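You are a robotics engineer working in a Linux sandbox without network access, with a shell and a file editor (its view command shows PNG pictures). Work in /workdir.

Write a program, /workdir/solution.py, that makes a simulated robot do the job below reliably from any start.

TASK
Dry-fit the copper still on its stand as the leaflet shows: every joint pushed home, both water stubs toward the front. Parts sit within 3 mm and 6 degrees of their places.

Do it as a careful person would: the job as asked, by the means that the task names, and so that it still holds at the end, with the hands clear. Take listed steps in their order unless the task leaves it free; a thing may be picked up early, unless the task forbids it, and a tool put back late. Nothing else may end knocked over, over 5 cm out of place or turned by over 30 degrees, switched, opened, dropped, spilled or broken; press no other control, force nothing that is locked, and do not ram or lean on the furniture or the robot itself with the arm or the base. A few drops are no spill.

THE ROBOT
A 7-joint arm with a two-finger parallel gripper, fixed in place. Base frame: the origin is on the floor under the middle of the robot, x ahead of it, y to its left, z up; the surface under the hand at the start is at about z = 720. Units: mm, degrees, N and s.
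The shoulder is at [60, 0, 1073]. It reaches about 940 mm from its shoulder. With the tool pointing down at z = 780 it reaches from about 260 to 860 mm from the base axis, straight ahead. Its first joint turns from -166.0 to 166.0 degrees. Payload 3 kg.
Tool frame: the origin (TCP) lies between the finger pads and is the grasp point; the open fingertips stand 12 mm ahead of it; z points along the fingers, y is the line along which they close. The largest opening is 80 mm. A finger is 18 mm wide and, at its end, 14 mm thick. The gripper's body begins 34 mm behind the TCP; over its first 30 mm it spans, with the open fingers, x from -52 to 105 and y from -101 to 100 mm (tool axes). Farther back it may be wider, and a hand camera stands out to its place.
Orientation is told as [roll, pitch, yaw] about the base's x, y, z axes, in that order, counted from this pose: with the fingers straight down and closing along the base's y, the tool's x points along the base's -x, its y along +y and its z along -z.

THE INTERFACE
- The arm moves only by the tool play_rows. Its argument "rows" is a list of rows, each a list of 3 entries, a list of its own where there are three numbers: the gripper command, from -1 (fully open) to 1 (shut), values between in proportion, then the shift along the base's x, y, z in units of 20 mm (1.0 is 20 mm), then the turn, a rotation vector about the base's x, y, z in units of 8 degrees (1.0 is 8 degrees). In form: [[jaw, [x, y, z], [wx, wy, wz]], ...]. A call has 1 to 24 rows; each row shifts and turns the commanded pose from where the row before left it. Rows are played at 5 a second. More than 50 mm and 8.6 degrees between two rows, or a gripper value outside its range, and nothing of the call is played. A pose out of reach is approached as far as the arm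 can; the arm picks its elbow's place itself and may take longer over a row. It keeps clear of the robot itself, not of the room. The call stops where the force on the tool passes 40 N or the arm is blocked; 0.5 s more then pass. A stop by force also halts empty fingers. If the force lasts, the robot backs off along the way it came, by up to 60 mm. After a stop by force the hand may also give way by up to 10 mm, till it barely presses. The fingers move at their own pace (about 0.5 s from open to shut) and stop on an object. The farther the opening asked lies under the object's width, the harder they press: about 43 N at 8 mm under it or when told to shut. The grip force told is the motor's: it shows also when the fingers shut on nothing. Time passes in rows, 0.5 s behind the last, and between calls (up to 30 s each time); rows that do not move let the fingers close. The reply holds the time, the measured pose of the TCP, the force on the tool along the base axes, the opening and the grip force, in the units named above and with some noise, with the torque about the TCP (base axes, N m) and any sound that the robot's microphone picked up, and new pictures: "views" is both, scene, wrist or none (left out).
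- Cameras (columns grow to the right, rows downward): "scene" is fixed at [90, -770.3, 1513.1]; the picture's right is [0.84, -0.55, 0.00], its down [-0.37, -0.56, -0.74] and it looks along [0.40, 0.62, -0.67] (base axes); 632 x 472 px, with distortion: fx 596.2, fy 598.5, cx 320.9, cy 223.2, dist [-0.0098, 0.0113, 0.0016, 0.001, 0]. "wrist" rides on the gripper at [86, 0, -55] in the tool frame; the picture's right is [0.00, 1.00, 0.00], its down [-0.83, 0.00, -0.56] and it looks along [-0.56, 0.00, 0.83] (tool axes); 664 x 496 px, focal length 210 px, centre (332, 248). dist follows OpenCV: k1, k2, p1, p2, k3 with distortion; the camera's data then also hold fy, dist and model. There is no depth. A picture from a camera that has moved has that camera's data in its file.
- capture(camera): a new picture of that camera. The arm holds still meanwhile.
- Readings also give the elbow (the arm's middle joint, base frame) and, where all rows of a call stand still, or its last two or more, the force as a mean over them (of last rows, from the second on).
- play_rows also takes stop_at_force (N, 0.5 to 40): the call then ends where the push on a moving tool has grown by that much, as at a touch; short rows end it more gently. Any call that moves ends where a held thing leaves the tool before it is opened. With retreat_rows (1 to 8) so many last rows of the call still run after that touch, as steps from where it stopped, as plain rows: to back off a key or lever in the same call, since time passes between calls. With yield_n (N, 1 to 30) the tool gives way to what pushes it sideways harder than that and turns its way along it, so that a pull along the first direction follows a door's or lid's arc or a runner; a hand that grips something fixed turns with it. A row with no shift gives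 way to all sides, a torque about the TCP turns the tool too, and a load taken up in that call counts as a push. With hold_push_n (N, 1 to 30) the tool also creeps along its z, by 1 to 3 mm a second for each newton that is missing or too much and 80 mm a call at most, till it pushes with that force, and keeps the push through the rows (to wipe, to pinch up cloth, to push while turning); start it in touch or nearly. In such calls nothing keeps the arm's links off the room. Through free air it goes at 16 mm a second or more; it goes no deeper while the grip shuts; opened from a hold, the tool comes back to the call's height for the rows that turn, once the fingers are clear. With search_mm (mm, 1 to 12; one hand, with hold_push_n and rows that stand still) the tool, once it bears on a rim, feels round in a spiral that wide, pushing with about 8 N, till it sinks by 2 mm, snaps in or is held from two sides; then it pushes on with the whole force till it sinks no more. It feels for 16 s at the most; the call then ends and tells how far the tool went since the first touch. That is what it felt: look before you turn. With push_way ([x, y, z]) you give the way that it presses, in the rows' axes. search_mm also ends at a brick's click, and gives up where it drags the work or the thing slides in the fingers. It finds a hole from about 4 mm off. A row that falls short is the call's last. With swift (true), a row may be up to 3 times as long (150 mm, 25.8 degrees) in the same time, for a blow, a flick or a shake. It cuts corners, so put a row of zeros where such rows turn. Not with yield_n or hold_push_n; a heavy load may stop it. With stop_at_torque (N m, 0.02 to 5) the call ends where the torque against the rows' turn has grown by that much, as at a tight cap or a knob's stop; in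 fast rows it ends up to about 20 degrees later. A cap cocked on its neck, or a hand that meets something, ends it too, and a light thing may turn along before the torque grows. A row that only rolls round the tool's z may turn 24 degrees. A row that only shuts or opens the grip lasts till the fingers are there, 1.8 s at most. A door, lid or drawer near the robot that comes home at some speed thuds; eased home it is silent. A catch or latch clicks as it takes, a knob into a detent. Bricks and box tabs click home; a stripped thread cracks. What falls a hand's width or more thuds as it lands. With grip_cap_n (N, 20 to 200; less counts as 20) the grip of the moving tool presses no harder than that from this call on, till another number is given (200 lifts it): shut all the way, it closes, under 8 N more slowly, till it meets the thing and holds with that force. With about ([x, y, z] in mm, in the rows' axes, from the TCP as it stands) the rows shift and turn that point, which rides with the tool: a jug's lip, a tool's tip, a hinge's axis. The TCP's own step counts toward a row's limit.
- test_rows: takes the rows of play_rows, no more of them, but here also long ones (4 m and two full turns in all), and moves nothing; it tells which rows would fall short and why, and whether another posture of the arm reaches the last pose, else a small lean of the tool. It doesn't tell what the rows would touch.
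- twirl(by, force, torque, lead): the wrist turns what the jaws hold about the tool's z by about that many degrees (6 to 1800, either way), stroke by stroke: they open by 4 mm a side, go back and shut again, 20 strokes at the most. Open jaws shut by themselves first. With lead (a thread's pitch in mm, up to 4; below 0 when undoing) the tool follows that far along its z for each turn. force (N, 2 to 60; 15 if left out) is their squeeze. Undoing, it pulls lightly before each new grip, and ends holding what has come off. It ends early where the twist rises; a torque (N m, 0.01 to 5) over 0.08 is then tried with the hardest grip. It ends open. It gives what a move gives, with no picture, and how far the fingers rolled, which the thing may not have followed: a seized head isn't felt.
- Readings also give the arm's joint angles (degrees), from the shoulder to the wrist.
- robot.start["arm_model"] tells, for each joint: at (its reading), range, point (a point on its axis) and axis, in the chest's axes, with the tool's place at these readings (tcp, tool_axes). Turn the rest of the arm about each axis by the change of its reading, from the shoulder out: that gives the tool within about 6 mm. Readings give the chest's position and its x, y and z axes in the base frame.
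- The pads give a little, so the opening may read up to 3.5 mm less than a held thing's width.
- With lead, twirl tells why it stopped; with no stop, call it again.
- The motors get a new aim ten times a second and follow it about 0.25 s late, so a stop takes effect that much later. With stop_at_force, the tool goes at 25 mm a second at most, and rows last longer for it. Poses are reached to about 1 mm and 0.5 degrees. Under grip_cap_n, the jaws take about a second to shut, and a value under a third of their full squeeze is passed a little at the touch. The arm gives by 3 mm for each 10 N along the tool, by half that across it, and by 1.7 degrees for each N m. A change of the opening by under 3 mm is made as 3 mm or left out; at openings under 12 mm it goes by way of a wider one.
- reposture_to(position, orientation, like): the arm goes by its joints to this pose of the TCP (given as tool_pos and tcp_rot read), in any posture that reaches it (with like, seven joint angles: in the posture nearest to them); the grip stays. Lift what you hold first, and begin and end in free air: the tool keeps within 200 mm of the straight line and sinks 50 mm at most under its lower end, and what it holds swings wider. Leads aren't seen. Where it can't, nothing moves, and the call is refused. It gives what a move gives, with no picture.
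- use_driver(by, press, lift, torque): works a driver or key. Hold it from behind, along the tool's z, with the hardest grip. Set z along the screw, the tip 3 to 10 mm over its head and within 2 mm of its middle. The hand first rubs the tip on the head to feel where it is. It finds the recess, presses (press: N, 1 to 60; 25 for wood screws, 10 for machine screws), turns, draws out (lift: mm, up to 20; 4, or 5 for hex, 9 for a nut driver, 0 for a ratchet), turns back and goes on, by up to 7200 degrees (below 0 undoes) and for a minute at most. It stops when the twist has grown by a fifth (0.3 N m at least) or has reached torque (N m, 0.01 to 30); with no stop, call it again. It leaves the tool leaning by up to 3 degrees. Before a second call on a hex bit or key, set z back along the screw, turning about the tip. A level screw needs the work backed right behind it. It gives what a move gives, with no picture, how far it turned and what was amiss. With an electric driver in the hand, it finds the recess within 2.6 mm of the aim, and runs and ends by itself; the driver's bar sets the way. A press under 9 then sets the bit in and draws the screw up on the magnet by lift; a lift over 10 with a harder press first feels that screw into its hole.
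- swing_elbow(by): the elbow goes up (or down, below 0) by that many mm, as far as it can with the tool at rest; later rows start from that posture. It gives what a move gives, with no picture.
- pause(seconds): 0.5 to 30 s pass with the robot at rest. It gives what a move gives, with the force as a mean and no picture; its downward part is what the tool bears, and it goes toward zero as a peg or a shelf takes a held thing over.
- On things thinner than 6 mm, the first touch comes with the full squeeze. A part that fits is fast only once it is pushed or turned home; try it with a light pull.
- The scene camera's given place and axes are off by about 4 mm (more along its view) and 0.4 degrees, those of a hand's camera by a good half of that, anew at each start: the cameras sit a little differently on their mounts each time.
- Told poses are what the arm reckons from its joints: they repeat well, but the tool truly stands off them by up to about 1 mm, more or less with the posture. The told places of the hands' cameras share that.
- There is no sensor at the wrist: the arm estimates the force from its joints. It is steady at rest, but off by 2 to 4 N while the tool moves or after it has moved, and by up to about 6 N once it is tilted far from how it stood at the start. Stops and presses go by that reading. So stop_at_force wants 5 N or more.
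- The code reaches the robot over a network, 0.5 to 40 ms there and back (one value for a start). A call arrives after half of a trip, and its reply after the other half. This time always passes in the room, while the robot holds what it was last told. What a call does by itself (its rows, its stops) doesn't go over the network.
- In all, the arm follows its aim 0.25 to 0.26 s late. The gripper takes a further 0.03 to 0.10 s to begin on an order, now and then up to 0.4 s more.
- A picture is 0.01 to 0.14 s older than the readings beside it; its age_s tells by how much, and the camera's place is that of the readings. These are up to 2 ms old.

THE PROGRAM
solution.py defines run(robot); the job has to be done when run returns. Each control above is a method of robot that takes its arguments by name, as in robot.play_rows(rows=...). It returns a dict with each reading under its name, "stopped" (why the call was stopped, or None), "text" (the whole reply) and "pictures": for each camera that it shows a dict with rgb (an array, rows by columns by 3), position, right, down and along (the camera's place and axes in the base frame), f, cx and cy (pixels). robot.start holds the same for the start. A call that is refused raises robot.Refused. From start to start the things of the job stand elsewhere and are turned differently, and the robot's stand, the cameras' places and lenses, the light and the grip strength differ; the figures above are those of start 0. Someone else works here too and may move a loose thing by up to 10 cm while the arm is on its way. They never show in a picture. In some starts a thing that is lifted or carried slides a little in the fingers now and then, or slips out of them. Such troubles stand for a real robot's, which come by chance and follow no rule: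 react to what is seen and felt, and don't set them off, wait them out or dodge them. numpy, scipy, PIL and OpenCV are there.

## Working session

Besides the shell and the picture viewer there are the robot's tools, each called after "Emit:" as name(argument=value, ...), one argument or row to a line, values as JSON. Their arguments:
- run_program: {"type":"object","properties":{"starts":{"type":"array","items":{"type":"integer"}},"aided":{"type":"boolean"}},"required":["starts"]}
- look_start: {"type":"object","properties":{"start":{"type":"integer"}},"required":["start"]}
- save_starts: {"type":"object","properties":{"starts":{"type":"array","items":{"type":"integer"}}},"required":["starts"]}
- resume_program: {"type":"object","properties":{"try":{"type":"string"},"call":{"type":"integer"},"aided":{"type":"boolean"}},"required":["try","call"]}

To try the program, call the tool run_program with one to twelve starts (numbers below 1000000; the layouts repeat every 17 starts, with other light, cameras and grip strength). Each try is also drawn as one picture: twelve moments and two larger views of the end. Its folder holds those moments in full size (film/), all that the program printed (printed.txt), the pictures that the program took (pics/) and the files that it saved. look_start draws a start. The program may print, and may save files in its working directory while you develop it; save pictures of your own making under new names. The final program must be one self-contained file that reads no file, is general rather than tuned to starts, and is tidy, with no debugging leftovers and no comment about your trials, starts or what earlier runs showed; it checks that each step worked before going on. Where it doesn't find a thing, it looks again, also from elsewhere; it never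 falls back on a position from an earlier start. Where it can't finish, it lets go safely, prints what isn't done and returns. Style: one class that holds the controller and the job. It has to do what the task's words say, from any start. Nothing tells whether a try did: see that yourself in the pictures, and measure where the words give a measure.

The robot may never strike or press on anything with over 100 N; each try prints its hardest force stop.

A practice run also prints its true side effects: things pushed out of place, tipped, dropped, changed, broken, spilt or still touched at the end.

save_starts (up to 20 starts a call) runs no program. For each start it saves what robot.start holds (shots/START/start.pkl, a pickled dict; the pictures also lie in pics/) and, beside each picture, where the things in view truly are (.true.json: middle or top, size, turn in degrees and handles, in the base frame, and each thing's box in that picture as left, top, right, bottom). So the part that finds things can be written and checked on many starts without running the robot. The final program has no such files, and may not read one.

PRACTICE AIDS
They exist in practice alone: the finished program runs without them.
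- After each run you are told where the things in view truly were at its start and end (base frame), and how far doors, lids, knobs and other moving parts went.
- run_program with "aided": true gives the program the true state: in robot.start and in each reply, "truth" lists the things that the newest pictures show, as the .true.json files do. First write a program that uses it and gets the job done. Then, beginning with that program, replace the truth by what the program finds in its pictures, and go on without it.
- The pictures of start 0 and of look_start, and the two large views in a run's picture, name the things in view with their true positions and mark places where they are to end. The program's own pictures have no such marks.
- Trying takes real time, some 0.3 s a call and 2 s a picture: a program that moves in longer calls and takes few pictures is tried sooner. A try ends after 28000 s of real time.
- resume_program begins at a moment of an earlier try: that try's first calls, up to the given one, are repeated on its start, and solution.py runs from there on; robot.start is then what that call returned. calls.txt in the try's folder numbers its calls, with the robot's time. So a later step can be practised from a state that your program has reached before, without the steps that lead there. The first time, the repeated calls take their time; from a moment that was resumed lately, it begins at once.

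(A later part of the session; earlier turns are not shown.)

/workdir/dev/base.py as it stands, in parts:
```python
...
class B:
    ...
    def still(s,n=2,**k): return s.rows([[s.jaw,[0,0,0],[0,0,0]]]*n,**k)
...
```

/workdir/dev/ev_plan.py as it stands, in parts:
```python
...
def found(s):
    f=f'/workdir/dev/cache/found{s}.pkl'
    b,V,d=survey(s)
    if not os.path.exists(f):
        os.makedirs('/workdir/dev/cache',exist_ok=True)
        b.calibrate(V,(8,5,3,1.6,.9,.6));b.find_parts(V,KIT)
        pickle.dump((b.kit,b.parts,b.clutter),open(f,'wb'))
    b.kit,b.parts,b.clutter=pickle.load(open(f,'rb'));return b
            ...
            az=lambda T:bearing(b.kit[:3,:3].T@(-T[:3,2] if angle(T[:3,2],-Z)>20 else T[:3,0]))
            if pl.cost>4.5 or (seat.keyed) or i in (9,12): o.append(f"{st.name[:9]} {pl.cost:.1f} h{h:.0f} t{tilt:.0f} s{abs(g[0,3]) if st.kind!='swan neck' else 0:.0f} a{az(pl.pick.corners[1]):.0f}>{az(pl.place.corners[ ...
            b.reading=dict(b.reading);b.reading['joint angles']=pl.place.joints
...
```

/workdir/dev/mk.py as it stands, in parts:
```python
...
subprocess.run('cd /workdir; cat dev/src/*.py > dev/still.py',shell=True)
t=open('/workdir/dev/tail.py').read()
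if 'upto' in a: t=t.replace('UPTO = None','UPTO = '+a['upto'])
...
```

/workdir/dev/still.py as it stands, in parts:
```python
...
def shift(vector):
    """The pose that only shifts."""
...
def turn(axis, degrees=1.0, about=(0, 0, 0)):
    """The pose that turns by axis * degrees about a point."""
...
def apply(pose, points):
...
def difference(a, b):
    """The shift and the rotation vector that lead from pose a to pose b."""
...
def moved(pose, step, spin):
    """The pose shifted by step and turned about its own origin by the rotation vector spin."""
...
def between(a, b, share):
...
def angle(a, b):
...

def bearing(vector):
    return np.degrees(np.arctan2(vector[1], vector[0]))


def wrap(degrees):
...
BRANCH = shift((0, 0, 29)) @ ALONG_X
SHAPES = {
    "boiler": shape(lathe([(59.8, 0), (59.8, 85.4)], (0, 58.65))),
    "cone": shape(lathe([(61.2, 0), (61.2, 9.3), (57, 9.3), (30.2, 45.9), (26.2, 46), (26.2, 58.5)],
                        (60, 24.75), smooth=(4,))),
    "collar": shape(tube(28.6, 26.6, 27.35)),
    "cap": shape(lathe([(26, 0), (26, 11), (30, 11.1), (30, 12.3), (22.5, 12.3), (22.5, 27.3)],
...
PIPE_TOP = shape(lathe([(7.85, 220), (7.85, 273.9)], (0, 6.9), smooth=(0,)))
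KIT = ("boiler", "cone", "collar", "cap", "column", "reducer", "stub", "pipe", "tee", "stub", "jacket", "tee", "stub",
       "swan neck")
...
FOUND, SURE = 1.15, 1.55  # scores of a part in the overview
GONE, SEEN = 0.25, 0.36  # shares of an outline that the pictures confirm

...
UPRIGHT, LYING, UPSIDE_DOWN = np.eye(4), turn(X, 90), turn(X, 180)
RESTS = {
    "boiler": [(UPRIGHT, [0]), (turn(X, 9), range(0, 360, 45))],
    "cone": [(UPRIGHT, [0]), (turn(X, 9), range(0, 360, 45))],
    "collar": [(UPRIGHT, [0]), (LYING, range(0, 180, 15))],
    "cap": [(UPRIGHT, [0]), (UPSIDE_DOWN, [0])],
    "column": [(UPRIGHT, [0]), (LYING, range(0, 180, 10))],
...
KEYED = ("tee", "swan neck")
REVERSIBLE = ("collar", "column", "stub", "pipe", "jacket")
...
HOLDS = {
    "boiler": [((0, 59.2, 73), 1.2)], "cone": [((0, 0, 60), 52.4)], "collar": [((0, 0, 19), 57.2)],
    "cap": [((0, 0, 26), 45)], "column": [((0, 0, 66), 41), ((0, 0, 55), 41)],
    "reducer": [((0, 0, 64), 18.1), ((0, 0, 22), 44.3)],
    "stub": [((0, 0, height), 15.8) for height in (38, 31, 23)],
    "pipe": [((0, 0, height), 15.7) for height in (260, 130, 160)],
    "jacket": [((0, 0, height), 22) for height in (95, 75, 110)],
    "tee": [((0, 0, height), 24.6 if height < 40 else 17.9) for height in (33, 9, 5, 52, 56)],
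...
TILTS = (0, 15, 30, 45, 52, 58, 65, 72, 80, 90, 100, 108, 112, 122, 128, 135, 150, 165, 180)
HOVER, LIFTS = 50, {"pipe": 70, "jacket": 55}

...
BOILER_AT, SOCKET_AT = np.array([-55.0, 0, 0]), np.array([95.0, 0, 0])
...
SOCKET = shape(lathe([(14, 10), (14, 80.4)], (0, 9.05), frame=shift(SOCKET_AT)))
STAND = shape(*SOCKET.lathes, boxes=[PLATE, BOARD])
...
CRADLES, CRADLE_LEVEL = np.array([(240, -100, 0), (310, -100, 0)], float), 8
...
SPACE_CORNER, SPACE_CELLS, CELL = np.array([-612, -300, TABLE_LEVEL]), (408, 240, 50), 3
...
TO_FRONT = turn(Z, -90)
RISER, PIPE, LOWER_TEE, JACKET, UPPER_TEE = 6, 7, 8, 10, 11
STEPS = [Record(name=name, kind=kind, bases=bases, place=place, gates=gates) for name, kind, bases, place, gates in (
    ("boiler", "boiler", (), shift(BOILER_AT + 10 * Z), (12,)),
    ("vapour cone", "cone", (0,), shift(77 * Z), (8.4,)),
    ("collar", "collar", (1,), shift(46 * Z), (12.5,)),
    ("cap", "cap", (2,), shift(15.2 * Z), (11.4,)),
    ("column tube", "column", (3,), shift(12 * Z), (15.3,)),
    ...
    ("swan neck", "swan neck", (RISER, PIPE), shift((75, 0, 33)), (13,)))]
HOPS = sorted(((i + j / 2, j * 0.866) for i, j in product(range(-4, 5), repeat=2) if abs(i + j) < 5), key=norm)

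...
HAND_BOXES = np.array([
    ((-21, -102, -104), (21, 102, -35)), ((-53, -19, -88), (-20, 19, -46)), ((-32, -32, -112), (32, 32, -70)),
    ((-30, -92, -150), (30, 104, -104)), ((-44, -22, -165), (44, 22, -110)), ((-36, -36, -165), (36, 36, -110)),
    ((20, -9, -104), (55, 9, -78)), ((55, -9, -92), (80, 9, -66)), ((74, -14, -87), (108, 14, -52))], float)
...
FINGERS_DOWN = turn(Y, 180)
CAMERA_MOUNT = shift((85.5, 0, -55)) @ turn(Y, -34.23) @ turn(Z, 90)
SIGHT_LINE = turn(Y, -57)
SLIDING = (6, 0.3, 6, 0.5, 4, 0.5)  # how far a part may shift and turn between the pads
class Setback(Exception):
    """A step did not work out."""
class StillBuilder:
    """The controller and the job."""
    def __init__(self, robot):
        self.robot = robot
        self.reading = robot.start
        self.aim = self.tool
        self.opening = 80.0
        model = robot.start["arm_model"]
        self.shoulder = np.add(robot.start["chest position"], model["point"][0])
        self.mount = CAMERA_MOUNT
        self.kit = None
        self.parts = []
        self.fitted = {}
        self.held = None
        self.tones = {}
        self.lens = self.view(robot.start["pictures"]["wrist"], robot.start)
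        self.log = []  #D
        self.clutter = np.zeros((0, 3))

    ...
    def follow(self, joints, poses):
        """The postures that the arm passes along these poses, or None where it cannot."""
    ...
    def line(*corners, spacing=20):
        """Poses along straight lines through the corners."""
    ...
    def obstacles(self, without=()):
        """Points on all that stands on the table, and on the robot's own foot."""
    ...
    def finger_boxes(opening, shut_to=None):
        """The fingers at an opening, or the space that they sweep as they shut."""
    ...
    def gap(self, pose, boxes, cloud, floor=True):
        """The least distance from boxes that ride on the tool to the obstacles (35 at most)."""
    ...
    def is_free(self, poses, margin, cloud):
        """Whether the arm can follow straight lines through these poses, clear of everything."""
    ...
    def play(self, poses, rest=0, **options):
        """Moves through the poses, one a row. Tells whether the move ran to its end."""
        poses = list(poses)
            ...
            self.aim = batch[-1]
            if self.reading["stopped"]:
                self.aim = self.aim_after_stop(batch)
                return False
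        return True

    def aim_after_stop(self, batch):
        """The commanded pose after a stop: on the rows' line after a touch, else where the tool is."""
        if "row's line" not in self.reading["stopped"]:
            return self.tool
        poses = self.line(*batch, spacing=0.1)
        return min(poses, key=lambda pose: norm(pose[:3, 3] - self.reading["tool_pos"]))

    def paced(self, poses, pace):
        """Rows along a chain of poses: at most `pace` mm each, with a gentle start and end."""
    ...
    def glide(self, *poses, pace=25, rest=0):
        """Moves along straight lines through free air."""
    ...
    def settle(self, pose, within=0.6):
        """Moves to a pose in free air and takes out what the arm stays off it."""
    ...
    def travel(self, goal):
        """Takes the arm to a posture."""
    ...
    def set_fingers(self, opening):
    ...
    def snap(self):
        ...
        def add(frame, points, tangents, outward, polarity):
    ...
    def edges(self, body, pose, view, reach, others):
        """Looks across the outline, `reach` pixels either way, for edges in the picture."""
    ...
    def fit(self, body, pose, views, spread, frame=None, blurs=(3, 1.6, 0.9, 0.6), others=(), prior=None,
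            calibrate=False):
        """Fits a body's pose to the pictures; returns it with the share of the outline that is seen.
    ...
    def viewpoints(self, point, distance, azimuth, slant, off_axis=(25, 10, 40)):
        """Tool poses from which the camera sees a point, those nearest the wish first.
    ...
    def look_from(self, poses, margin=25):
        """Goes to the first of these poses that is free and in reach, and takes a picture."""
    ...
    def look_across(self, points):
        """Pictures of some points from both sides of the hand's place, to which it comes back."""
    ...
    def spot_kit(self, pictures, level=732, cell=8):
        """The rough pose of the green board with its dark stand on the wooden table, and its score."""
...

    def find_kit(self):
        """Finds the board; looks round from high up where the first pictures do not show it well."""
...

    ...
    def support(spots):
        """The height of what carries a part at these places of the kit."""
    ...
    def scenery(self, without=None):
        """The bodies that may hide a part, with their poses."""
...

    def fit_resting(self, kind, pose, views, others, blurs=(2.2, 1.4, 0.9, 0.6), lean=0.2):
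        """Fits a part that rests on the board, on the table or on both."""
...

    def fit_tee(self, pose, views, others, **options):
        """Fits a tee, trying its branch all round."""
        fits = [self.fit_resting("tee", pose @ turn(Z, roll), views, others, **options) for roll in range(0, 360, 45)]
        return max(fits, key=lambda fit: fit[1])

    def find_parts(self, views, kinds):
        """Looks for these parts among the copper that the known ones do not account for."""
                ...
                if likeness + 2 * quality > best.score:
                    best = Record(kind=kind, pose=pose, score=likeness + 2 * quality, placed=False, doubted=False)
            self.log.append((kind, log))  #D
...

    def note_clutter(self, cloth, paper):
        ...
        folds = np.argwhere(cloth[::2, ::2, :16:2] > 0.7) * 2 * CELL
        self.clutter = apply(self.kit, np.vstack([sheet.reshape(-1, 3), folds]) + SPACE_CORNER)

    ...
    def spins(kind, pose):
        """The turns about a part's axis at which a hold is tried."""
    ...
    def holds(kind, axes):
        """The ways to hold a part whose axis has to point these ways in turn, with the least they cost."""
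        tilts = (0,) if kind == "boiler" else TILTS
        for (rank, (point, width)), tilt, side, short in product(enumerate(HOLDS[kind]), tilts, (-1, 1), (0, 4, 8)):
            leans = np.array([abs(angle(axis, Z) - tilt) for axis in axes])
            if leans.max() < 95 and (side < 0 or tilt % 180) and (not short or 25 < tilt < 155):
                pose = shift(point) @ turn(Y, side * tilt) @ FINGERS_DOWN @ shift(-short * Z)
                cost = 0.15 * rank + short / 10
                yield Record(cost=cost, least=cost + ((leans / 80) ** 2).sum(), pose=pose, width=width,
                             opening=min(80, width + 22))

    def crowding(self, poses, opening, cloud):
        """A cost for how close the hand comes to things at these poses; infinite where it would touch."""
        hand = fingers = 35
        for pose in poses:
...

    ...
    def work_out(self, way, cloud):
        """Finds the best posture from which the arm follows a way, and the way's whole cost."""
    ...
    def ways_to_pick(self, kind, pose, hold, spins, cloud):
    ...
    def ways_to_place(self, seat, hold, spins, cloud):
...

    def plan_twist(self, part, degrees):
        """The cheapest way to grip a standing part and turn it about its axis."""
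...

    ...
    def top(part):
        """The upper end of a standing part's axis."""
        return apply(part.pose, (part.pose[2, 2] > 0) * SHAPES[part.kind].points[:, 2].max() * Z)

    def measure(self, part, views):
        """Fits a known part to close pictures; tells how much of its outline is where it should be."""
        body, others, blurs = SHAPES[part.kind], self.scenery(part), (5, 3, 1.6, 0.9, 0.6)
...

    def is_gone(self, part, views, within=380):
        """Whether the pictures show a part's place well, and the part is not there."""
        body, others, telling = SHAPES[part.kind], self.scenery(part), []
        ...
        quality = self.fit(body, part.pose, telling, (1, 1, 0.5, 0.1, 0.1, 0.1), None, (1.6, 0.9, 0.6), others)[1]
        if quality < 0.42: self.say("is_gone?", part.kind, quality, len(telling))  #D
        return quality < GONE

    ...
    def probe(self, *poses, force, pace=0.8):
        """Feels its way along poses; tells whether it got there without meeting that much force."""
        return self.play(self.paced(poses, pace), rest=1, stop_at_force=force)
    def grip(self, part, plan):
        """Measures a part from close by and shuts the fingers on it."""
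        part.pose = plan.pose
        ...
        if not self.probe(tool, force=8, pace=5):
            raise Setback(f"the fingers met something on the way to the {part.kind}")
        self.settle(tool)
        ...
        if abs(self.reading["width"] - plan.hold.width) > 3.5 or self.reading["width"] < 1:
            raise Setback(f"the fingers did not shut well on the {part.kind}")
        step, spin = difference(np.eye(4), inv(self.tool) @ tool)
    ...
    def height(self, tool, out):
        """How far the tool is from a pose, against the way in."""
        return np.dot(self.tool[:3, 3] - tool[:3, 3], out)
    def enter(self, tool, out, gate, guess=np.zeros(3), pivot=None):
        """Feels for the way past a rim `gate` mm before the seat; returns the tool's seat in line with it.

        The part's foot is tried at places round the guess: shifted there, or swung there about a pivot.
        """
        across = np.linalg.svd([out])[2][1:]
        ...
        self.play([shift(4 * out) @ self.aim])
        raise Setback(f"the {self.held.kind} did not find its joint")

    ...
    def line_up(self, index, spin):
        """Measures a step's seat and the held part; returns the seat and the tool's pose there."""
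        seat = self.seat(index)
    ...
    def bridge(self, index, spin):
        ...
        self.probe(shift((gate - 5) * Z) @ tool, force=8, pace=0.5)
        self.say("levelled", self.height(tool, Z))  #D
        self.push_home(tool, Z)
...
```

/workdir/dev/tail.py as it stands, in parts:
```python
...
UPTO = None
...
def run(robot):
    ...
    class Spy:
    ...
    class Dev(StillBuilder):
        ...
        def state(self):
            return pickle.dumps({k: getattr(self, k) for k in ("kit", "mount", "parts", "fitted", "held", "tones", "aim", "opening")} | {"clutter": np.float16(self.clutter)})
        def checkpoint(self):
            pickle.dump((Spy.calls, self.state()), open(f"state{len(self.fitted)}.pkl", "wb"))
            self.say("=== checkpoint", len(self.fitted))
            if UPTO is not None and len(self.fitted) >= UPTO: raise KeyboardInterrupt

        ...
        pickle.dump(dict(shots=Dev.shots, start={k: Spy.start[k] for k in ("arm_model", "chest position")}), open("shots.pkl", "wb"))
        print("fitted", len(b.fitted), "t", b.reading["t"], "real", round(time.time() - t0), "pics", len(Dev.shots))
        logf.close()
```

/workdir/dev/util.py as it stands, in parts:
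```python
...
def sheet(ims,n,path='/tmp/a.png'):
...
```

```bash
cd /workdir; python3 - <<'E'
def sub(f,a,b,n=1):
    s=open(f).read(); assert s.count(a)>=1,(f,a); open(f,'w').write(s.replace(a,b) if n==0 else s.replace(a,b,n))
H='dev/src/00_head.py'
sub(H,'''    "boiler": [(UPRIGHT, [0]), (turn(X, 9), range(0, 360, 45))],''','''    "boiler": [(UPRIGHT, [0]), (turn(X, 9), range(0, 360, 45)), (LYING, range(0, 360, 20))],''')
sub(H,'''    "cap": [(UPRIGHT, [0]), (UPSIDE_DOWN, [0])],''','''    "cap": [(UPRIGHT, [0]), (UPSIDE_DOWN, [0]), (turn(X, 70), range(0, 360, 20)), (turn(X, 116), range(0, 360, 20))],''')
sub(H,'''for height in (38, 31, 23)],''','''for height in (38, 31, 23, 25, 21)],''')
sub(H,'''for height in (95, 75, 110)],''','''for height in (95, 75, 110, 60)],''')
sub(H,'''HOVER, LIFTS = 50,''','''ROLLS = {"swan neck": (0, -25, 25, -80, 80)}
HOVER, LIFTS = 50,''')
sub(H,'''RISER, PIPE, LOWER_TEE, JACKET, UPPER_TEE = 6, 7, 8, 10, 11''','''RISER, PIPE, LOWER_TEE, LOWER_STUB, JACKET, UPPER_TEE, UPPER_STUB, SWAN_NECK = range(6, 14)
THREADED, WATER_STUBS = (LOWER_TEE, JACKET, UPPER_TEE), (LOWER_STUB, UPPER_STUB)''')
sub(H,'''HOPS = sorted(''','''SWAN_ENDS = np.array([-75 * X, 75 * X])
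HOPS = sorted(''')
sub(H,'''        self.fitted = {}
''','''        self.fitted = {}
        self.done = set()
        self.tries = Counter()
''')
A='dev/src/10_arm.py'
sub(A,'''            if self.reading["stopped"]:
                self.aim = self.aim_after_stop(batch)
                return False
        return True
''','''            if self.reading["stopped"]:
                self.aim = self.aim_after_stop(batch)
            if self.held and not self.is_holding():
                raise Setback(f"the {self.held.kind} slipped out of the fingers")
            if self.reading["stopped"]:
                return False
        return True

    def is_holding(self):
        return self.reading["width"] > self.held.width / 2
''')
P='dev/src/35_parts.py'
s=open(P).read()
a=s.index("    def fit_resting("); z=s.index("    def fit_tee(")
s=s[:a]+'''    def fit_resting(self, kind, pose, views, others, blurs=(2.2, 1.4, 0.9, 0.6)):
        """Fits a part that rests on the board, on the table or on both."""
        body = SHAPES[kind]
        middle = apply(pose, body.points.mean(0))
        others = [(other, at) for other, at in others if norm(apply(at, other.points.mean(0)) - middle) < 190]
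        frame = shift(middle) @ turn(Z, bearing(pose[:3, 0 if kind == "swan neck" else 2]))
        spin = 25 if kind in KEYED else 0.001
        if kind == "swan neck":
            spread = (8, 8, 4, 0.2, 8, spin)
        elif abs(pose[2, 2]) < 0.7:
            spread = (8, 8, 0.7, spin, 0.2, 25)
        else:
            spread = (8, 8, 4, 8, 8, spin) if kind in ("boiler", "cone") else (8, 8, 0.7, 0.2, 0.2, spin)
        pose, quality = self.fit(body, pose, views, spread, frame, blurs, others)
        return self.steadied(kind, pose), quality

    def steadied(self, kind, pose):
        """A resting pose without the slight lean that a flat support or a cradle rules out."""
        middle = apply(pose, SHAPES[kind].points.mean(0))
        cradled = kind == "stub" and norm(apply(self.kit, CRADLES) - middle, axis=1).min() < 20
        for axis, limit in ((Z, 2.5), (self.kit[:3, 1], 15 * cradled), (-self.kit[:3, 1], 15 * cradled)):
            if angle(pose[:3, 2], axis) < limit:
                return aligning(pose[:3, 2], axis, middle) @ pose
        return pose

'''+s[z:]
s=s.replace('''    def fit_tee(self, pose, views, others, **options):''','''    def fit_tee(self, pose, views, others):''').replace('''views, others, **options) for roll''','''views, others) for roll''')
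s=s.replace('''        self.clutter = apply(self.kit, np.vstack([sheet.reshape(-1, 3), folds]) + SPACE_CORNER)''','''        found = apply(self.kit, np.vstack([sheet.reshape(-1, 3), folds]) + SPACE_CORNER)
        self.clutter = np.vstack([self.clutter, found[cKDTree(self.clutter).query(found)[0] > 6]])''')
open(P,'w').write(s)
sub(H,'''def bearing(vector):''','''def aligning(a, b, about):
    """The least turn about a point that takes direction a to direction b."""
    axis = np.cross(a, b)
    return turn(axis / (norm(axis) + 1e-12), angle(a, b), about)


def bearing(vector):''')
L='dev/src/40_plan.py'
s=open(L).read()
a=s.index("        tilts = (0,) if kind"); z=s.index("    def crowding(")
s=s[:a]+'''        tilts = (0,) if kind == "boiler" else TILTS
        for roll, tilt, side in product(ROLLS.get(kind, [0]), tilts, (-1, 1)):
            lean = turn(X, roll) @ turn(Y, side * tilt)
            leans = np.array([abs(angle(axis, Z) - angle(lean[:3, 2], Z)) for axis in axes])
            if leans.max() > 95 or (side > 0 and not tilt % 180):
                continue
            for (rank, (point, width)), short in product(enumerate(HOLDS[kind]), (0, 4, 8) if 25 < tilt < 155 else [0]):
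                cost = 0.15 * rank + short / 10
                yield Record(cost=cost, least=cost + ((leans / 80) ** 2).sum(), width=width, opening=min(80, width + 22),
                             pose=shift(point) @ lean @ FINGERS_DOWN @ shift(-short * Z))

'''+s[z:]
a=s.index("    def plan_twist(")
s=s[:a]+'''    def plan_nudge(self, part, goal):
        """The cheapest way to grip a part where it is and turn or shift it a little, to the goal."""
        cloud, best, limit = self.obstacles(without=[part]), None, 12.0
        motion = goal @ inv(part.pose)
        for hold in sorted(self.holds(part.kind, [part.pose[:3, 2]]), key=lambda hold: hold.least):
            if hold.least + 0.4 > limit:
                break
            for way in self.ways_to_pick(part.kind, part.pose, hold, self.spins(part.kind, part.pose), cloud).values():
                hover, tool, _ = way.corners
                way.corners = [hover, tool, motion @ tool, motion @ hover]
                if way.cost + hold.cost + 0.4 < limit:
                    self.work_out(way, cloud)
                    if way.cost + hold.cost < limit:
                        limit = way.cost + hold.cost
                        best = Record(cost=limit, hold=hold, pose=part.pose, pick=way)
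        return best

    def free_seats(self, part, rest):
        """Places on the board where a part can be set down in a given way, the roomiest first."""
        cloud, points, seats = self.obstacles(without=[part]), SHAPES[part.kind].points[::5], []
        turned = apply(rest, points)
        rest = shift(-np.r_[turned.mean(0)[:2], turned[:, 2].min()]) @ rest
        yaws = range(0, 360, 45) if part.kind in KEYED or abs(rest[2, 2]) < 0.7 else [0]
        for x, y, yaw in product(range(-375, 376, 50), range(-160, 101, 40), yaws):
            pose = shift((x, y, 0)) @ turn(Z, yaw) @ rest
            if not self.support(apply(pose, points)).any():
                room = cloud.query(apply(self.kit @ pose, points), distance_upper_bound=80)[0].min(initial=80)
                distance = norm(apply(self.kit, (x, y, 0))[:2] - self.shoulder[:2])
                seat = Record(pose=self.kit @ pose, out=Z, gates=(25,), keyed=False)
                seats += [(abs(distance - 480) / 5 - room, seat)] * bool(room > 15)
        return [seat for _, seat in sorted(seats, key=lambda entry: entry[0])]
'''
open(L,'w').write(s)
E
cat > dev/src/50_handle.py <<'E'

    # ---------------------------------------------------------------- measuring closely

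    @staticmethod
    def surface(part):
        return apply(part.pose, SHAPES[part.kind].points[::7])

    @staticmethod
    def top(part):
        """The upper end of a standing part's axis."""
        return apply(part.pose, (part.pose[2, 2] > 0) * SHAPES[part.kind].points[:, 2].max() * Z)

    def fit_placed(self, part, pose, views, askew=False):
        """Fits a part of the still, which stands straight or, if `askew`, may be caught on a rim."""
        body, others = SHAPES[part.kind], self.scenery(part)
        if part.kind == "pipe":
            frame = shift(apply(self.kit, SOCKET_AT + 40.3 * Z))
            standing = frame @ turn(Z, bearing(self.kit[:3, 0]))
            fits = [self.fit(PIPE_TOP, start, views, (0.001, 0.001, 1, 2, 2, 0.001), frame, (9, *CLOSE_BLURS), others)
                    for start in (standing, shift(standing[:3, 3] - pose[:3, 3]) @ pose)]
            return max(fits, key=lambda fit: fit[1])
        lean = 6 if askew else {"tee": 1.5, "jacket": 1, "swan neck": 1.5}.get(part.kind, 0.1)
        frame = shift(apply(pose, body.points.mean(0))) @ turn(Z, bearing(pose[:3, 0 if part.kind in KEYED else 2]))
        if abs(pose[2, 2]) < 0.5:
            spread = (2, 2, 2, 0.001, 3, 8)
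        else:
            spread = (2, 2, 2, 0.2 if part.kind == "swan neck" else lean, lean, 8 if part.kind in KEYED else 0.001)
        return self.fit(body, pose, views, spread, frame, CLOSE_BLURS, others)

    def measure(self, part, views):
        """Fits a known part to close pictures; tells how much of its outline is where it should be."""
        if part.placed:
            pose, quality = self.fit_placed(part, part.pose, views)
        else:
            pose, quality = self.fit_resting(part.kind, part.pose, views, self.scenery(part), CLOSE_BLURS)
        self.say("measure", part.kind, quality, *difference(part.pose, pose), part=(part.kind, pose))  #D
        if quality > SEEN:
            part.pose = pose
        return quality

    def is_gone(self, part, views, within=380):
        """Whether the pictures show a part's place well, and the part is not there."""
        body, others, telling = SHAPES[part.kind], self.scenery(part), []
        middle = self.surface(part).mean(0)
        for view in views:
            eye = (view.tool @ self.mount)[:3, 3]
            found = norm(eye - middle) < within and self.edges(body, part.pose, view, 3, others)
            if found and found.share > 0.6:
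                telling.append(view)
        if not telling:
            return False
        quality = self.fit(body, part.pose, telling, (1, 1, 0.5, 0.1, 0.1, 0.1), None, (1.6, 0.9, 0.6), others)[1]
        if quality < 0.36: self.say("is_gone?", part.kind, quality, len(telling))  #D
        return quality < GONE

    def fit_in_hand(self, pose, views, spread, blurs=(2, 1.2, 0.8, 0.6), frame=np.eye(4)):
        riding = [Record(**vars(view) | dict(tool=np.eye(4), held=[])) for view in views]
        return self.fit(SHAPES[self.held.kind], pose, riding, spread, frame, blurs)

    def follow_slide(self, views, least):
        """Takes over the held part's new place in the hand if it has slid by more than `least` mm."""
        part, down = self.held, -self.tool[2, :3] * (1, 0, 1)
        kept = self.fit_in_hand(part.looked, views, (0.1,) * 6)[1]
        fits = [self.fit_in_hand(part.looked, views, SLIDING, blurs) for blurs in (CLOSE_BLURS[2:], (9, 6, *CLOSE_BLURS))]
        fits += [self.fit_in_hand(slide @ part.looked, views, SLIDING, CLOSE_BLURS)
                 for slide in (shift(5 * down), shift(11 * down), turn(Y, -9), turn(Y, 9))]
        pose, quality = max(fits, key=lambda fit: fit[1])
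        slide, points = pose @ inv(part.looked), apply(part.looked, SHAPES[part.kind].points)
        self.say("held", part.kind, kept, quality, *difference(part.looked, pose), "all", tuple(fit[1] for fit in fits))  #D
        if quality > kept + 0.06 and norm(apply(slide, points) - points, axis=1).max() > least:
            part.in_hand, part.looked = slide @ part.in_hand, pose
            self.say("SLID", *difference(np.eye(4), slide))  #D

    # ---------------------------------------------------------------- picking up and setting down

    def probe(self, *poses, force, pace=0.8):
        """Feels its way along poses; tells whether it got there without meeting that much force."""
        return self.play(self.paced(poses, pace), rest=1, stop_at_force=force)

    def has_room(self, poses, opening, cloud):
        """Whether the hand can go through these poses without touching anything."""
        hand = np.concatenate([HAND_BOXES, self.finger_boxes(opening)])
        return (all(self.gap(pose, hand, cloud) > 0 for pose in poses)
                and self.follow(self.joints, self.line(self.tool, *poses)) is not None)

    def grip(self, part, plan):
        """Measures a part from close by and shuts the fingers on it."""
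        part.pose, hold = plan.pose, plan.hold
        self.opening = hold.opening
        self.travel(plan.pick.joints)
        grip = inv(part.pose) @ plan.pick.corners[1]
        views = self.look_across(self.surface(part))
        part.doubted = self.measure(part, views) < SEEN
        for other in self.parts:
            if other is not part and not other.placed and not other.renewed and self.is_gone(other, views):
                other.doubted = True
        if any(other.doubted for other in self.parts):
            raise Setback("a part is no longer where it was")
        cloud, sweep = self.obstacles(without=[part]), self.finger_boxes(hold.opening, hold.width)
        grip = max((shift(along * Z) @ grip for along in (0, -1, 1, -2, 2)),
                   key=lambda grip: min(1.2, self.gap(part.pose @ grip, sweep, cloud)))
        tool = part.pose @ grip
        if not self.has_room([tool @ shift(-30 * Z), tool], hold.opening, cloud):
            raise Setback(f"no room for the hand at the {part.kind}")
        self.settle(tool @ shift(-30 * Z))
        part.doubted = True
        if not self.probe(tool, force=8, pace=5):
            raise Setback(f"the fingers met something on the way to the {part.kind}")
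        self.settle(tool)
        self.set_fingers(0)
        self.say("gripped", self.reading["width"], hold.width, *difference(tool, self.tool))  #D
        if abs(self.reading["width"] - hold.width) > 3.5 or self.reading["width"] < 1:
            raise Setback(f"the fingers did not shut well on the {part.kind}")
        step, spin = difference(np.eye(4), inv(self.tool) @ tool)
        part.in_hand = part.looked = moved(np.eye(4), step * (1, 0, 1), spin * Y) @ inv(grip)
        self.held, part.width, part.doubted = part, self.reading["width"], False

    def pick(self, part, plan):
        """Grips a part, notes how it looks in the hand and lifts it."""
        self.grip(part, plan)
        views = [self.snap()]
        self.follow_slide(views, 2.5)
        part.looked = self.fit_in_hand(part.in_hand, views, SLIDING)[0]
        self.glide(shift(LIFTS.get(part.kind, 35) * Z) @ self.aim, pace=8)

    def let_go(self):
        """Opens the fingers and draws the hand back."""
        part, self.held = self.held, None
        part.pose = self.tool @ part.in_hand
        self.set_fingers(part.width + 23)
        self.glide(self.aim @ shift(-HOVER * Z), pace=12)

    def swing(self, goal, lift=1.5):
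        """Lifts the held part a little and turns it about its own origin to the goal's bearing."""
        part = self.held
        start = self.aim @ part.in_hand
        goal = shift((start[2, 3] - goal[2, 3]) * Z) @ goal
        self.glide(*[shift(lift * Z) @ between(start, goal, share) @ inv(part.in_hand) for share in np.linspace(0, 1, 12)],
                   pace=8)

    def twist(self, part, degrees):
        """Turns a loose standing part about its own axis, if the hand can."""
        goal = part.pose @ turn(Z, degrees)
        plan = self.plan_nudge(part, goal)
        if plan:
            self.grip(part, plan)
            self.swing(shift(part.pose[:3, 3] - goal[:3, 3]) @ goal)
            self.probe(shift(-2 * Z) @ self.aim, force=6)
            self.let_go()

    def set_down(self, rests):
        """Puts the held part on a free place of the board, resting in one of these ways."""
        part, cloud = self.held, self.obstacles()
        hold = Record(pose=inv(part.in_hand), width=part.width, opening=min(80, part.width + 22))
        for seat in (seat for rest in rests for seat in self.free_seats(part, rest)[:25]):
            ways = self.ways_to_place(seat, hold, self.spins(part.kind, seat.pose), cloud)
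            for way in sorted(ways.values(), key=lambda way: way.cost)[:3]:
                self.work_out(way, cloud)
                if np.isfinite(way.cost):
                    self.travel(way.joints)
                    self.follow_slide([self.snap()], 0.8)
                    tool = way.corners[1] @ inv(hold.pose) @ inv(part.in_hand)
                    self.settle(shift(25 * Z) @ tool)
                    self.probe(shift(-6 * Z) @ tool, force=6, pace=2)
                    self.let_go()
                    return
        raise Setback(f"no place to put the {part.kind} down")

    # ---------------------------------------------------------------- making the joints

    def height(self, tool, out):
        """How far the tool is from a pose, against the way in."""
        return np.dot(self.tool[:3, 3] - tool[:3, 3], out)

    def line_up(self, index, spin):
        """Measures a step's seat and the held part; returns the seat and the tool's pose there."""
        seat, part = self.seat(index), self.held
        views = self.look_across(self.mouth(seat))
        for base in seat.bases:
            self.measure(base, views)
        self.follow_slide(views, 0.8)
        part.in_hand = self.fit_in_hand(part.in_hand, views, (0.2, 0.2, 0.01, 0.02, 0.02, 0.02), frame=SIGHT_LINE)[0]
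        seat = self.seat(index)
        tool = seat.pose @ turn(Z, spin) @ inv(part.in_hand)
        if not self.has_room([shift(seat.gates[0] * seat.out) @ tool, tool], part.width, self.obstacles()):
            raise Setback(f"the {part.kind} has to be gripped anew")
        return seat, tool

    def enter(self, tool, out, gate, hops, guess=np.zeros(3), pivot=None):
        """Feels for the way past a rim `gate` mm before the seat; returns the tool's seat in line with it.

        The part's foot is tried at places round the guess: shifted there, or swung there about a pivot.
        """
        across = np.linalg.svd([out])[2][1:]
        for hop in hops:
            aside = guess + 0.7 * (hop @ across)
            if pivot is None:
                trial = shift(aside) @ tool
            else:
                trial = turn(np.degrees(np.cross(aside, out)) / pivot, about=apply(tool @ self.held.in_hand, pivot * Z)) @ tool
            self.settle(shift(out * (gate + 2.5)) @ trial, within=0.5)
            self.probe(shift(out * (gate - 5)) @ trial, force=8, pace=1)
            self.say("enter", gate, aside, self.height(trial, out), (self.tool[:3, 3] - trial[:3, 3]) @ across.T)  #D
            if self.height(trial, out) < gate - 2.7:
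                return trial
            self.play([shift(2.5 * out) @ self.aim])
        return None

    def push_home(self, tool, out):
        """Slides the held part to its seat and presses it on."""
        if self.height(tool, out) > 4:
            self.probe(shift(2 * out) @ tool, force=10, pace=5)
        for force in (12, 22):
            self.probe(shift(-12 * out) @ tool, force=force, pace=1 if self.height(tool, out) < 20 else 3)
            self.say("push", force, self.height(tool, out), bool(self.reading["stopped"]))  #D
            if self.height(tool, out) < 1.5:
                return

    def start_lowering(self, seat, tool, attempt):
        """Gets a part that goes on from above past its first rim."""
        entered = self.enter(tool, seat.out, seat.gates[0], HOPS[:(7, 19, 37)[attempt]])
        if entered is None or seat.index > RISER:
            return None if entered is None else tool
        drift = (apply(self.kit, BOILER_AT) - seat.pose[:3, 3]) * (1, 1, 0)
        return shift(drift * min(1, 0.8 / (norm(drift) + 1e-9))) @ entered

    def finish_lowering(self, seat, tool):
        """Takes a part down its guide, past the rim of a loose part on the pipe if there is one, and home."""
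        if len(seat.gates) > 1 and self.height(tool, seat.out) > 6:
            gate = seat.gates[1]
            guess = self.top(seat.bases[1]) - seat.pose[:3, 3] - gate * seat.out
            if not self.probe(shift((gate + 3) * seat.out) @ tool, force=10, pace=5):
                self.probe(shift((gate + 3) * seat.out) @ tool, force=20, pace=3)
            if self.height(tool, seat.out) > gate + 10 or self.enter(
                    tool, seat.out, gate, HOPS[:19], guess * min(1, 2.2 / norm(guess)), 51 if seat.keyed else None) is None:
                self.probe(shift(gate * seat.out) @ tool, force=8)
                return
        self.push_home(tool, seat.out)

    def give(self, seat):
        """How far a tee yields to a push on its branch, as the pipe rocks in its socket."""
        return 0.042 * (seat.pose[2, 3] - self.fitted[PIPE].pose[2, 3])

    def start_plugging(self, seat, tool, attempt):
        """Gets a water stub into its tee, which gives way and can turn."""
        trial = shift(0.5 * (HOPS[attempt] @ seat.pose[:3, :2].T)) @ tool
        self.settle(shift(seat.out * (seat.gates[0] + 2.5)) @ trial, within=0.5)
        self.probe(shift((1.5 - self.give(seat)) * seat.out) @ trial, force=7, pace=1)
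        self.say("plug", attempt, self.height(tool, seat.out), self.give(seat), bool(self.reading["stopped"]))  #D
        return tool if self.height(tool, seat.out) < seat.gates[0] / 2 - self.give(seat) else None

    def finish_plugging(self, seat, tool):
        """Turns the tee to the front by its stub, pushes the stub home and levers the upper tee upright."""
        front = -self.kit[:3, 1]
        axis = apply(seat.bases[0].pose, BRANCH[:3, 3])
        middle = np.r_[apply(self.kit, SOCKET_AT)[:2], axis[2]]
        square = shift(middle - axis) @ aligning(seat.out, front, axis) @ tool
        self.glide(tool, square, pace=1.5)
        self.probe(shift(-(self.give(seat) + 1) * front) @ square, force=9, pace=1)
        self.say("pushed", self.height(square, front), bool(self.reading["stopped"]))  #D
        if seat.index == UPPER_STUB:
            lifted, eased = (turn(np.cross(front, Z), up, about=middle + 21 * front) @ square for up in (10, -3))
            self.glide(shift(self.height(square, front) * front) @ lifted, pace=3)
            self.glide(shift(0.5 * front + 0.7 * Z) @ lifted, pace=1, rest=2)
            self.glide(shift(0.3 * front) @ eased, pace=1, rest=1)

    def dipped(self, seat, tool):
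        """The tool's pose with the swan neck's pipe end lower than its riser end."""
        return turn(seat.pose[:3, 1], 3, about=apply(seat.pose, SWAN_ENDS[1])) @ tool

    def start_bridging(self, seat, tool, attempt):
        """Sets one end of the swan neck on the pipe, which can rock."""
        lean = (self.top(seat.bases[1]) - apply(seat.pose, SWAN_ENDS[1])) * (1, 1, 0)
        caught = self.enter(self.dipped(seat, tool), Z, seat.gates[0], HOPS[:(7, 19, 37)[attempt]], lean)
        return None if caught is None else tool

    def finish_bridging(self, seat, tool):
        """Draws the pipe upright, lowers the other end over the riser and presses both on."""
        level = shift((seat.gates[0] - 5) * Z)
        for hop in HOPS[:7]:
            trial = shift(0.7 * np.r_[hop, 0]) @ tool
            self.settle(level @ self.dipped(seat, trial), within=0.5)
            self.probe(level @ trial, force=6, pace=0.5)
            off = difference(level @ trial, self.tool)
            self.say("levelled", hop, *off, bool(self.reading["stopped"]))  #D
            if off[0][2] < 1 and abs(off[1] @ seat.pose[:3, 1]) < 0.7:
                break
        self.push_home(trial, Z)

    def method(self, index):
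        """How a step's joint is begun and finished, and how often it is tried."""
        if index in WATER_STUBS:
            return self.start_plugging, self.finish_plugging, 7
        if index == SWAN_NECK:
            return self.start_bridging, self.finish_bridging, 3
        return self.start_lowering, self.finish_lowering, 3

    def place(self, index, plan):
        """Carries the held part to its seat and makes the joint; looks anew after each miss."""
        start, finish, attempts = self.method(index)
        self.travel(plan.place.joints)
        stand_off = self.aim
        for attempt in range(attempts):
            seat, tool = self.line_up(index, plan.spin)
            entered = start(seat, tool, attempt)
            if entered is not None:
                self.fitted[index], self.held.placed = self.held, True
                finish(seat, entered)
                self.let_go()
                return
            self.glide(shift(10 * seat.out) @ self.aim, stand_off, pace=5)
        raise Setback(f"the {self.held.kind} did not find its joint")

    def reseat(self, index):
        """Grips a part on the pipe or in a tee again, turns it to the front and pushes it home."""
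        part, seat = self.fitted[index], self.seat(index)
        goal = seat.pose if seat.keyed else seat.pose @ turn(Z, bearing((inv(seat.pose) @ part.pose)[:3, 0]))
        plan = self.plan_nudge(part, goal) or self.plan_nudge(part, goal := between(part.pose, goal, 0.5))
        if not plan:
            raise Setback(f"no way to grip the {part.kind} again")
        self.grip(part, plan)
        if index in THREADED:
            self.swing(goal)
        self.method(index)[1](seat, goal @ inv(part.in_hand))
        self.let_go()
E
cat > dev/src/60_job.py <<'E'

    # ---------------------------------------------------------------- keeping track of the parts

    def survey(self):
        """Finds the kit and all its parts, and the camera's true place on the hand."""
        self.parts, self.opening = [], 80.0
        self.glide(shift(max(1, 1090 - self.tool[2, 3]) * Z) @ self.tool, pace=40)
        self.find_kit(look_round=self.tries[SURVEY] > 1)
        views = self.overview()
        quality = self.calibrate(views)
        self.say("kit", quality)  #D
        if quality < SEEN:
            raise Setback("the stand was not found")
        self.find_parts(views, KIT)
        self.calibrate_closely(views)
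        for part in self.parts:  #D
            self.say("found", part.kind, part.score, part=(part.kind, part.pose))  #D
        self.done.add(SURVEY)
        for part in self.parts:
            part.doubted = part.score < SURE
        if self.missing() or any(part.doubted for part in self.parts):
            self.take_stock(views)

    def calibrate_closely(self, views):
        """Fits the camera's place on the hand and the socket's place from four sides."""
        top, back = apply(self.kit, SOCKET_AT + 75 * Z), bearing(self.kit[:3, 1])
        close = [self.look_from(self.viewpoints(top, 130, back + way, slant, (off, 30)))
                 for way, slant, off in ((80, 35, 35), (0, 60, 25), (0, 10, 45), (-80, 35, 35))]
        kit, quality = self.fit(SOCKET, self.kit, views + close, (5, 5, 5, 0.02, 0.02, 0.02), self.kit @ shift(SOCKET_AT),
                                (8, *CLOSE_BLURS), self.scenery()[1:], calibrate=True)
        self.say("calibrated", quality, *difference(self.kit, kit), *difference(CAMERA_MOUNT, self.mount), apply(kit, SOCKET_AT))  #D
        if quality < SEEN:
            raise Setback("the stand's socket was not found")
        correction, self.kit = kit @ inv(self.kit), kit
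        self.clutter = apply(correction, self.clutter)
        for part in self.parts:
            part.pose = correction @ part.pose

    def missing(self):
        return list((Counter(KIT) - Counter(part.kind for part in self.parts)).elements())

    def look_round(self, point, distance, slant):
        """Pictures of a place from three sides."""
        back = bearing(self.kit[:3, 1]) + 15 * (sum(self.tries.values()) % 3 - 1)
        return [self.look_from(self.viewpoints(point, distance, back + way, slant)) for way in (-60, 0, 60)]

    def take_stock(self, views=None):
        """Looks over the table, forgets what is no longer in its place and searches for it."""
        views = views or self.overview(swing=20 * (sum(self.tries.values()) % 3 - 1))
        gone = [part for part in self.parts if not part.placed and (part.doubted or self.is_gone(part, views, 520))]
        for index, part in sorted(self.fitted.items(), reverse=True):
            if any(index in STEPS[other].bases for other in self.fitted):
                continue
            if part.doubted or self.is_gone(part, views, 520):
                gone.append(self.fitted.pop(index))
                self.done -= {index, CHECK}
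        self.parts = [part for part in self.parts if not any(part is other for other in gone)]
        known = len(self.parts)
        self.find_parts(views, self.missing())
        found, self.parts = self.parts[known:], self.parts[:known]
        self.say("stock: gone", [part.kind for part in gone], "found", [(part.kind, round(part.score, 2)) for part in found])  #D
        places = [self.surface(part).mean(0) for part in found + gone if part.kind not in self.kinds(found, SURE)]
        self.parts += found
        for place in places[:3]:
            views = views + self.look_round(np.r_[place[:2], self.kit[2, 3]], 250, 25)
        if places:
            self.parts = self.parts[:known]
            self.find_parts(views, self.missing())
        for part in self.parts[known:]:
            part.renewed = any(norm(part.pose[:3, 3] - other.pose[:3, 3]) < 10 for other in gone)
            self.say("found", part.kind, part.score, part.pose[:3, 3], part.pose[:3, 2], part=(part.kind, part.pose))  #D
        self.say("missing", self.missing())  #D

    @staticmethod
    def kinds(parts, score):
        """The kinds of which all these parts have at least that score."""
        return {part.kind for part in parts} - {part.kind for part in parts if part.score < score}

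    # ---------------------------------------------------------------- the job

    def seat(self, index):
        """Where a step's part belongs, by the parts that carry it as they really stand."""
        step = STEPS[index]
        bases = [self.fitted[base] for base in step.bases]
        pose = (bases[0].pose if bases else self.kit) @ step.place
        if index == SWAN_NECK:
            riser = self.top(bases[0])
            pose = shift(riser - step.gates[0] * Z) @ turn(Z, bearing(apply(self.kit, SOCKET_AT) - riser)) @ shift(SWAN_ENDS[1])
        elif len(bases) > 1:
            pose = shift(pose[:3, 2] * (self.top(bases[1])[2] - step.gates[1] - pose[2, 3])) @ pose
        out = pose[:3, 2] * (1 if pose[2, 2] > -0.5 else -1)
        return Record(index=index, kind=step.kind, bases=bases, pose=pose, out=out, gates=step.gates, keyed=step.kind == "tee")

    @staticmethod
    def mouth(seat):
        """Points round the rims that a part meets first on the way to its seat."""
        points = apply(seat.pose, SHAPES[seat.kind].points)
        along = points @ seat.out
        return points[along < along.min() + 0.5] + seat.gates[0] * seat.out

    def choose(self, seat):
        """The loose part that rests most nearly as it has to sit."""
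        def misfit(part):
            rise = abs(part.pose[2, 2]) if part.kind in REVERSIBLE else part.pose[2, 2]
            return abs(rise - seat.pose[2, 2]) + norm(part.pose[:3, 3] - seat.pose[:3, 3]) / 5000

        loose = [part for part in self.parts if part.kind == seat.kind and not part.placed]
        if not loose:
            raise Setback(f"no {seat.kind} was found")
        return min(loose, key=misfit)

    @staticmethod
    def rests(seat):
        """The ways to set a seat's part down from which it can be brought to the seat, the best first."""
        standing = [] if seat.kind == "pipe" or abs(seat.pose[2, 2]) < 0.5 else [UPRIGHT if seat.pose[2, 2] > 0 else UPSIDE_DOWN]
        return standing + ([] if seat.kind in ("boiler", "cone") else [LYING])

    def bring(self, index):
        """Picks a step's part up and fits it; where no one grip does both, it is put down on the way."""
        seat = self.seat(index)
        part = self.choose(seat)
        plan = self.plan(part, seat)
        if plan and seat.keyed and plan.spin and abs(part.pose[2, 2]) > 0.9:
            self.twist(part, -wrap(plan.spin))
            plan = self.plan(part, seat)
        if plan:
            self.say("plan", STEPS[index].name, plan.cost, plan.hold.pose[:3, 3], plan.hold.pose[:3, 2], plan.spin)  #D
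            self.pick(part, plan)
            self.place(index, plan)
            return
        for rest in self.rests(seat):
            for spot in self.free_seats(part, rest)[:12:4]:
                if plan := self.plan(part, spot, 20):
                    self.say("staging", STEPS[index].name, plan.cost)  #D
                    self.pick(part, plan)
                    self.set_down([rest])
                    return
        part.doubted = True
        raise Setback(f"no way to bring the {part.kind} to its seat")

    def inspect(self, index, part, views):
        """Fits a part at its seat, or caught on the rim before it; tells how well it is seen there."""
        seat = self.seat(index)
        home = seat.pose @ turn(Z, bearing((inv(seat.pose) @ part.pose)[:3, 0]))
        rim = 0 if index == LOWER_TEE else seat.gates[-1]
        pose, quality = self.fit_placed(part, part.pose, views)
        starts = [(home, False, 0.02), (shift(rim * seat.out) @ home, False, 0.05), (shift(rim / 2 * seat.out) @ home, True, 0.07)]
        if quality < SEEN and seat.keyed:
            starts += [(start @ turn(Z, spin), False, 0.05) for start, *_ in starts[:2] for spin in range(30, 360, 30)]
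        fits = [(pose, quality)]
        for start, askew, handicap in starts:
            pose, quality = self.fit_placed(part, start, views, askew)
            fits.append((pose, quality - handicap))
        pose, quality = max(fits, key=lambda fit: fit[1])
        self.say("inspect", STEPS[index].name, tuple(fit[1] for fit in fits[:4]), *difference(seat.pose, pose), part=(part.kind, pose))  #D
        if quality > SEEN:
            part.pose = pose
        return quality

    def is_home(self, index):
        """Whether a part, as last measured, is on its seat and points the right way."""
        part, seat = self.fitted[index], self.seat(index)
        ends = SWAN_ENDS if index == SWAN_NECK else np.zeros((1, 3))
        along = (apply(part.pose, ends) - seat.pose[:3, 3]) @ seat.out
        askew = abs(wrap(bearing(part.pose[:3, 0 if seat.keyed else 2]) - bearing(-self.kit[:3, 1])))
        limit = 12 if seat.keyed else 3.5 if index in WATER_STUBS else 180
        return along.max() < 2.4 and norm(part.pose[:3, 3] - seat.pose[:3, 3]) < 5 and askew <= limit

    def verify(self, index, views):
        """Measures a part that has been fitted; the step is done if it is home or will not get any nearer."""
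        part = self.fitted[index]
        for base in self.seat(index).bases[index <= RISER:]:
            self.measure(base, views)
        if self.inspect(index, part, views) < SEEN:
            views = self.look_round(self.surface(part).mean(0), 170, 55)
            part.doubted = self.inspect(index, part, views) < SEEN
        if part.doubted:
            raise Setback(f"the {part.kind} is not on its seat")
        part.misses = getattr(part, "misses", 0) + (not self.is_home(index))
        if self.is_home(index) or part.misses > 3:
            self.done.add(index)
        if not self.is_home(index): self.say("NOT HOME", STEPS[index].name)  #D

    def do_step(self, index):
        if index in self.fitted and index not in THREADED + WATER_STUBS:
            self.fitted.pop(index).placed = False
        if index in self.fitted:
            self.reseat(index)
        else:
            self.bring(index)
        if index in self.fitted:
            self.verify(index, self.look_across(self.surface(self.fitted[index])))

    def check_still(self):
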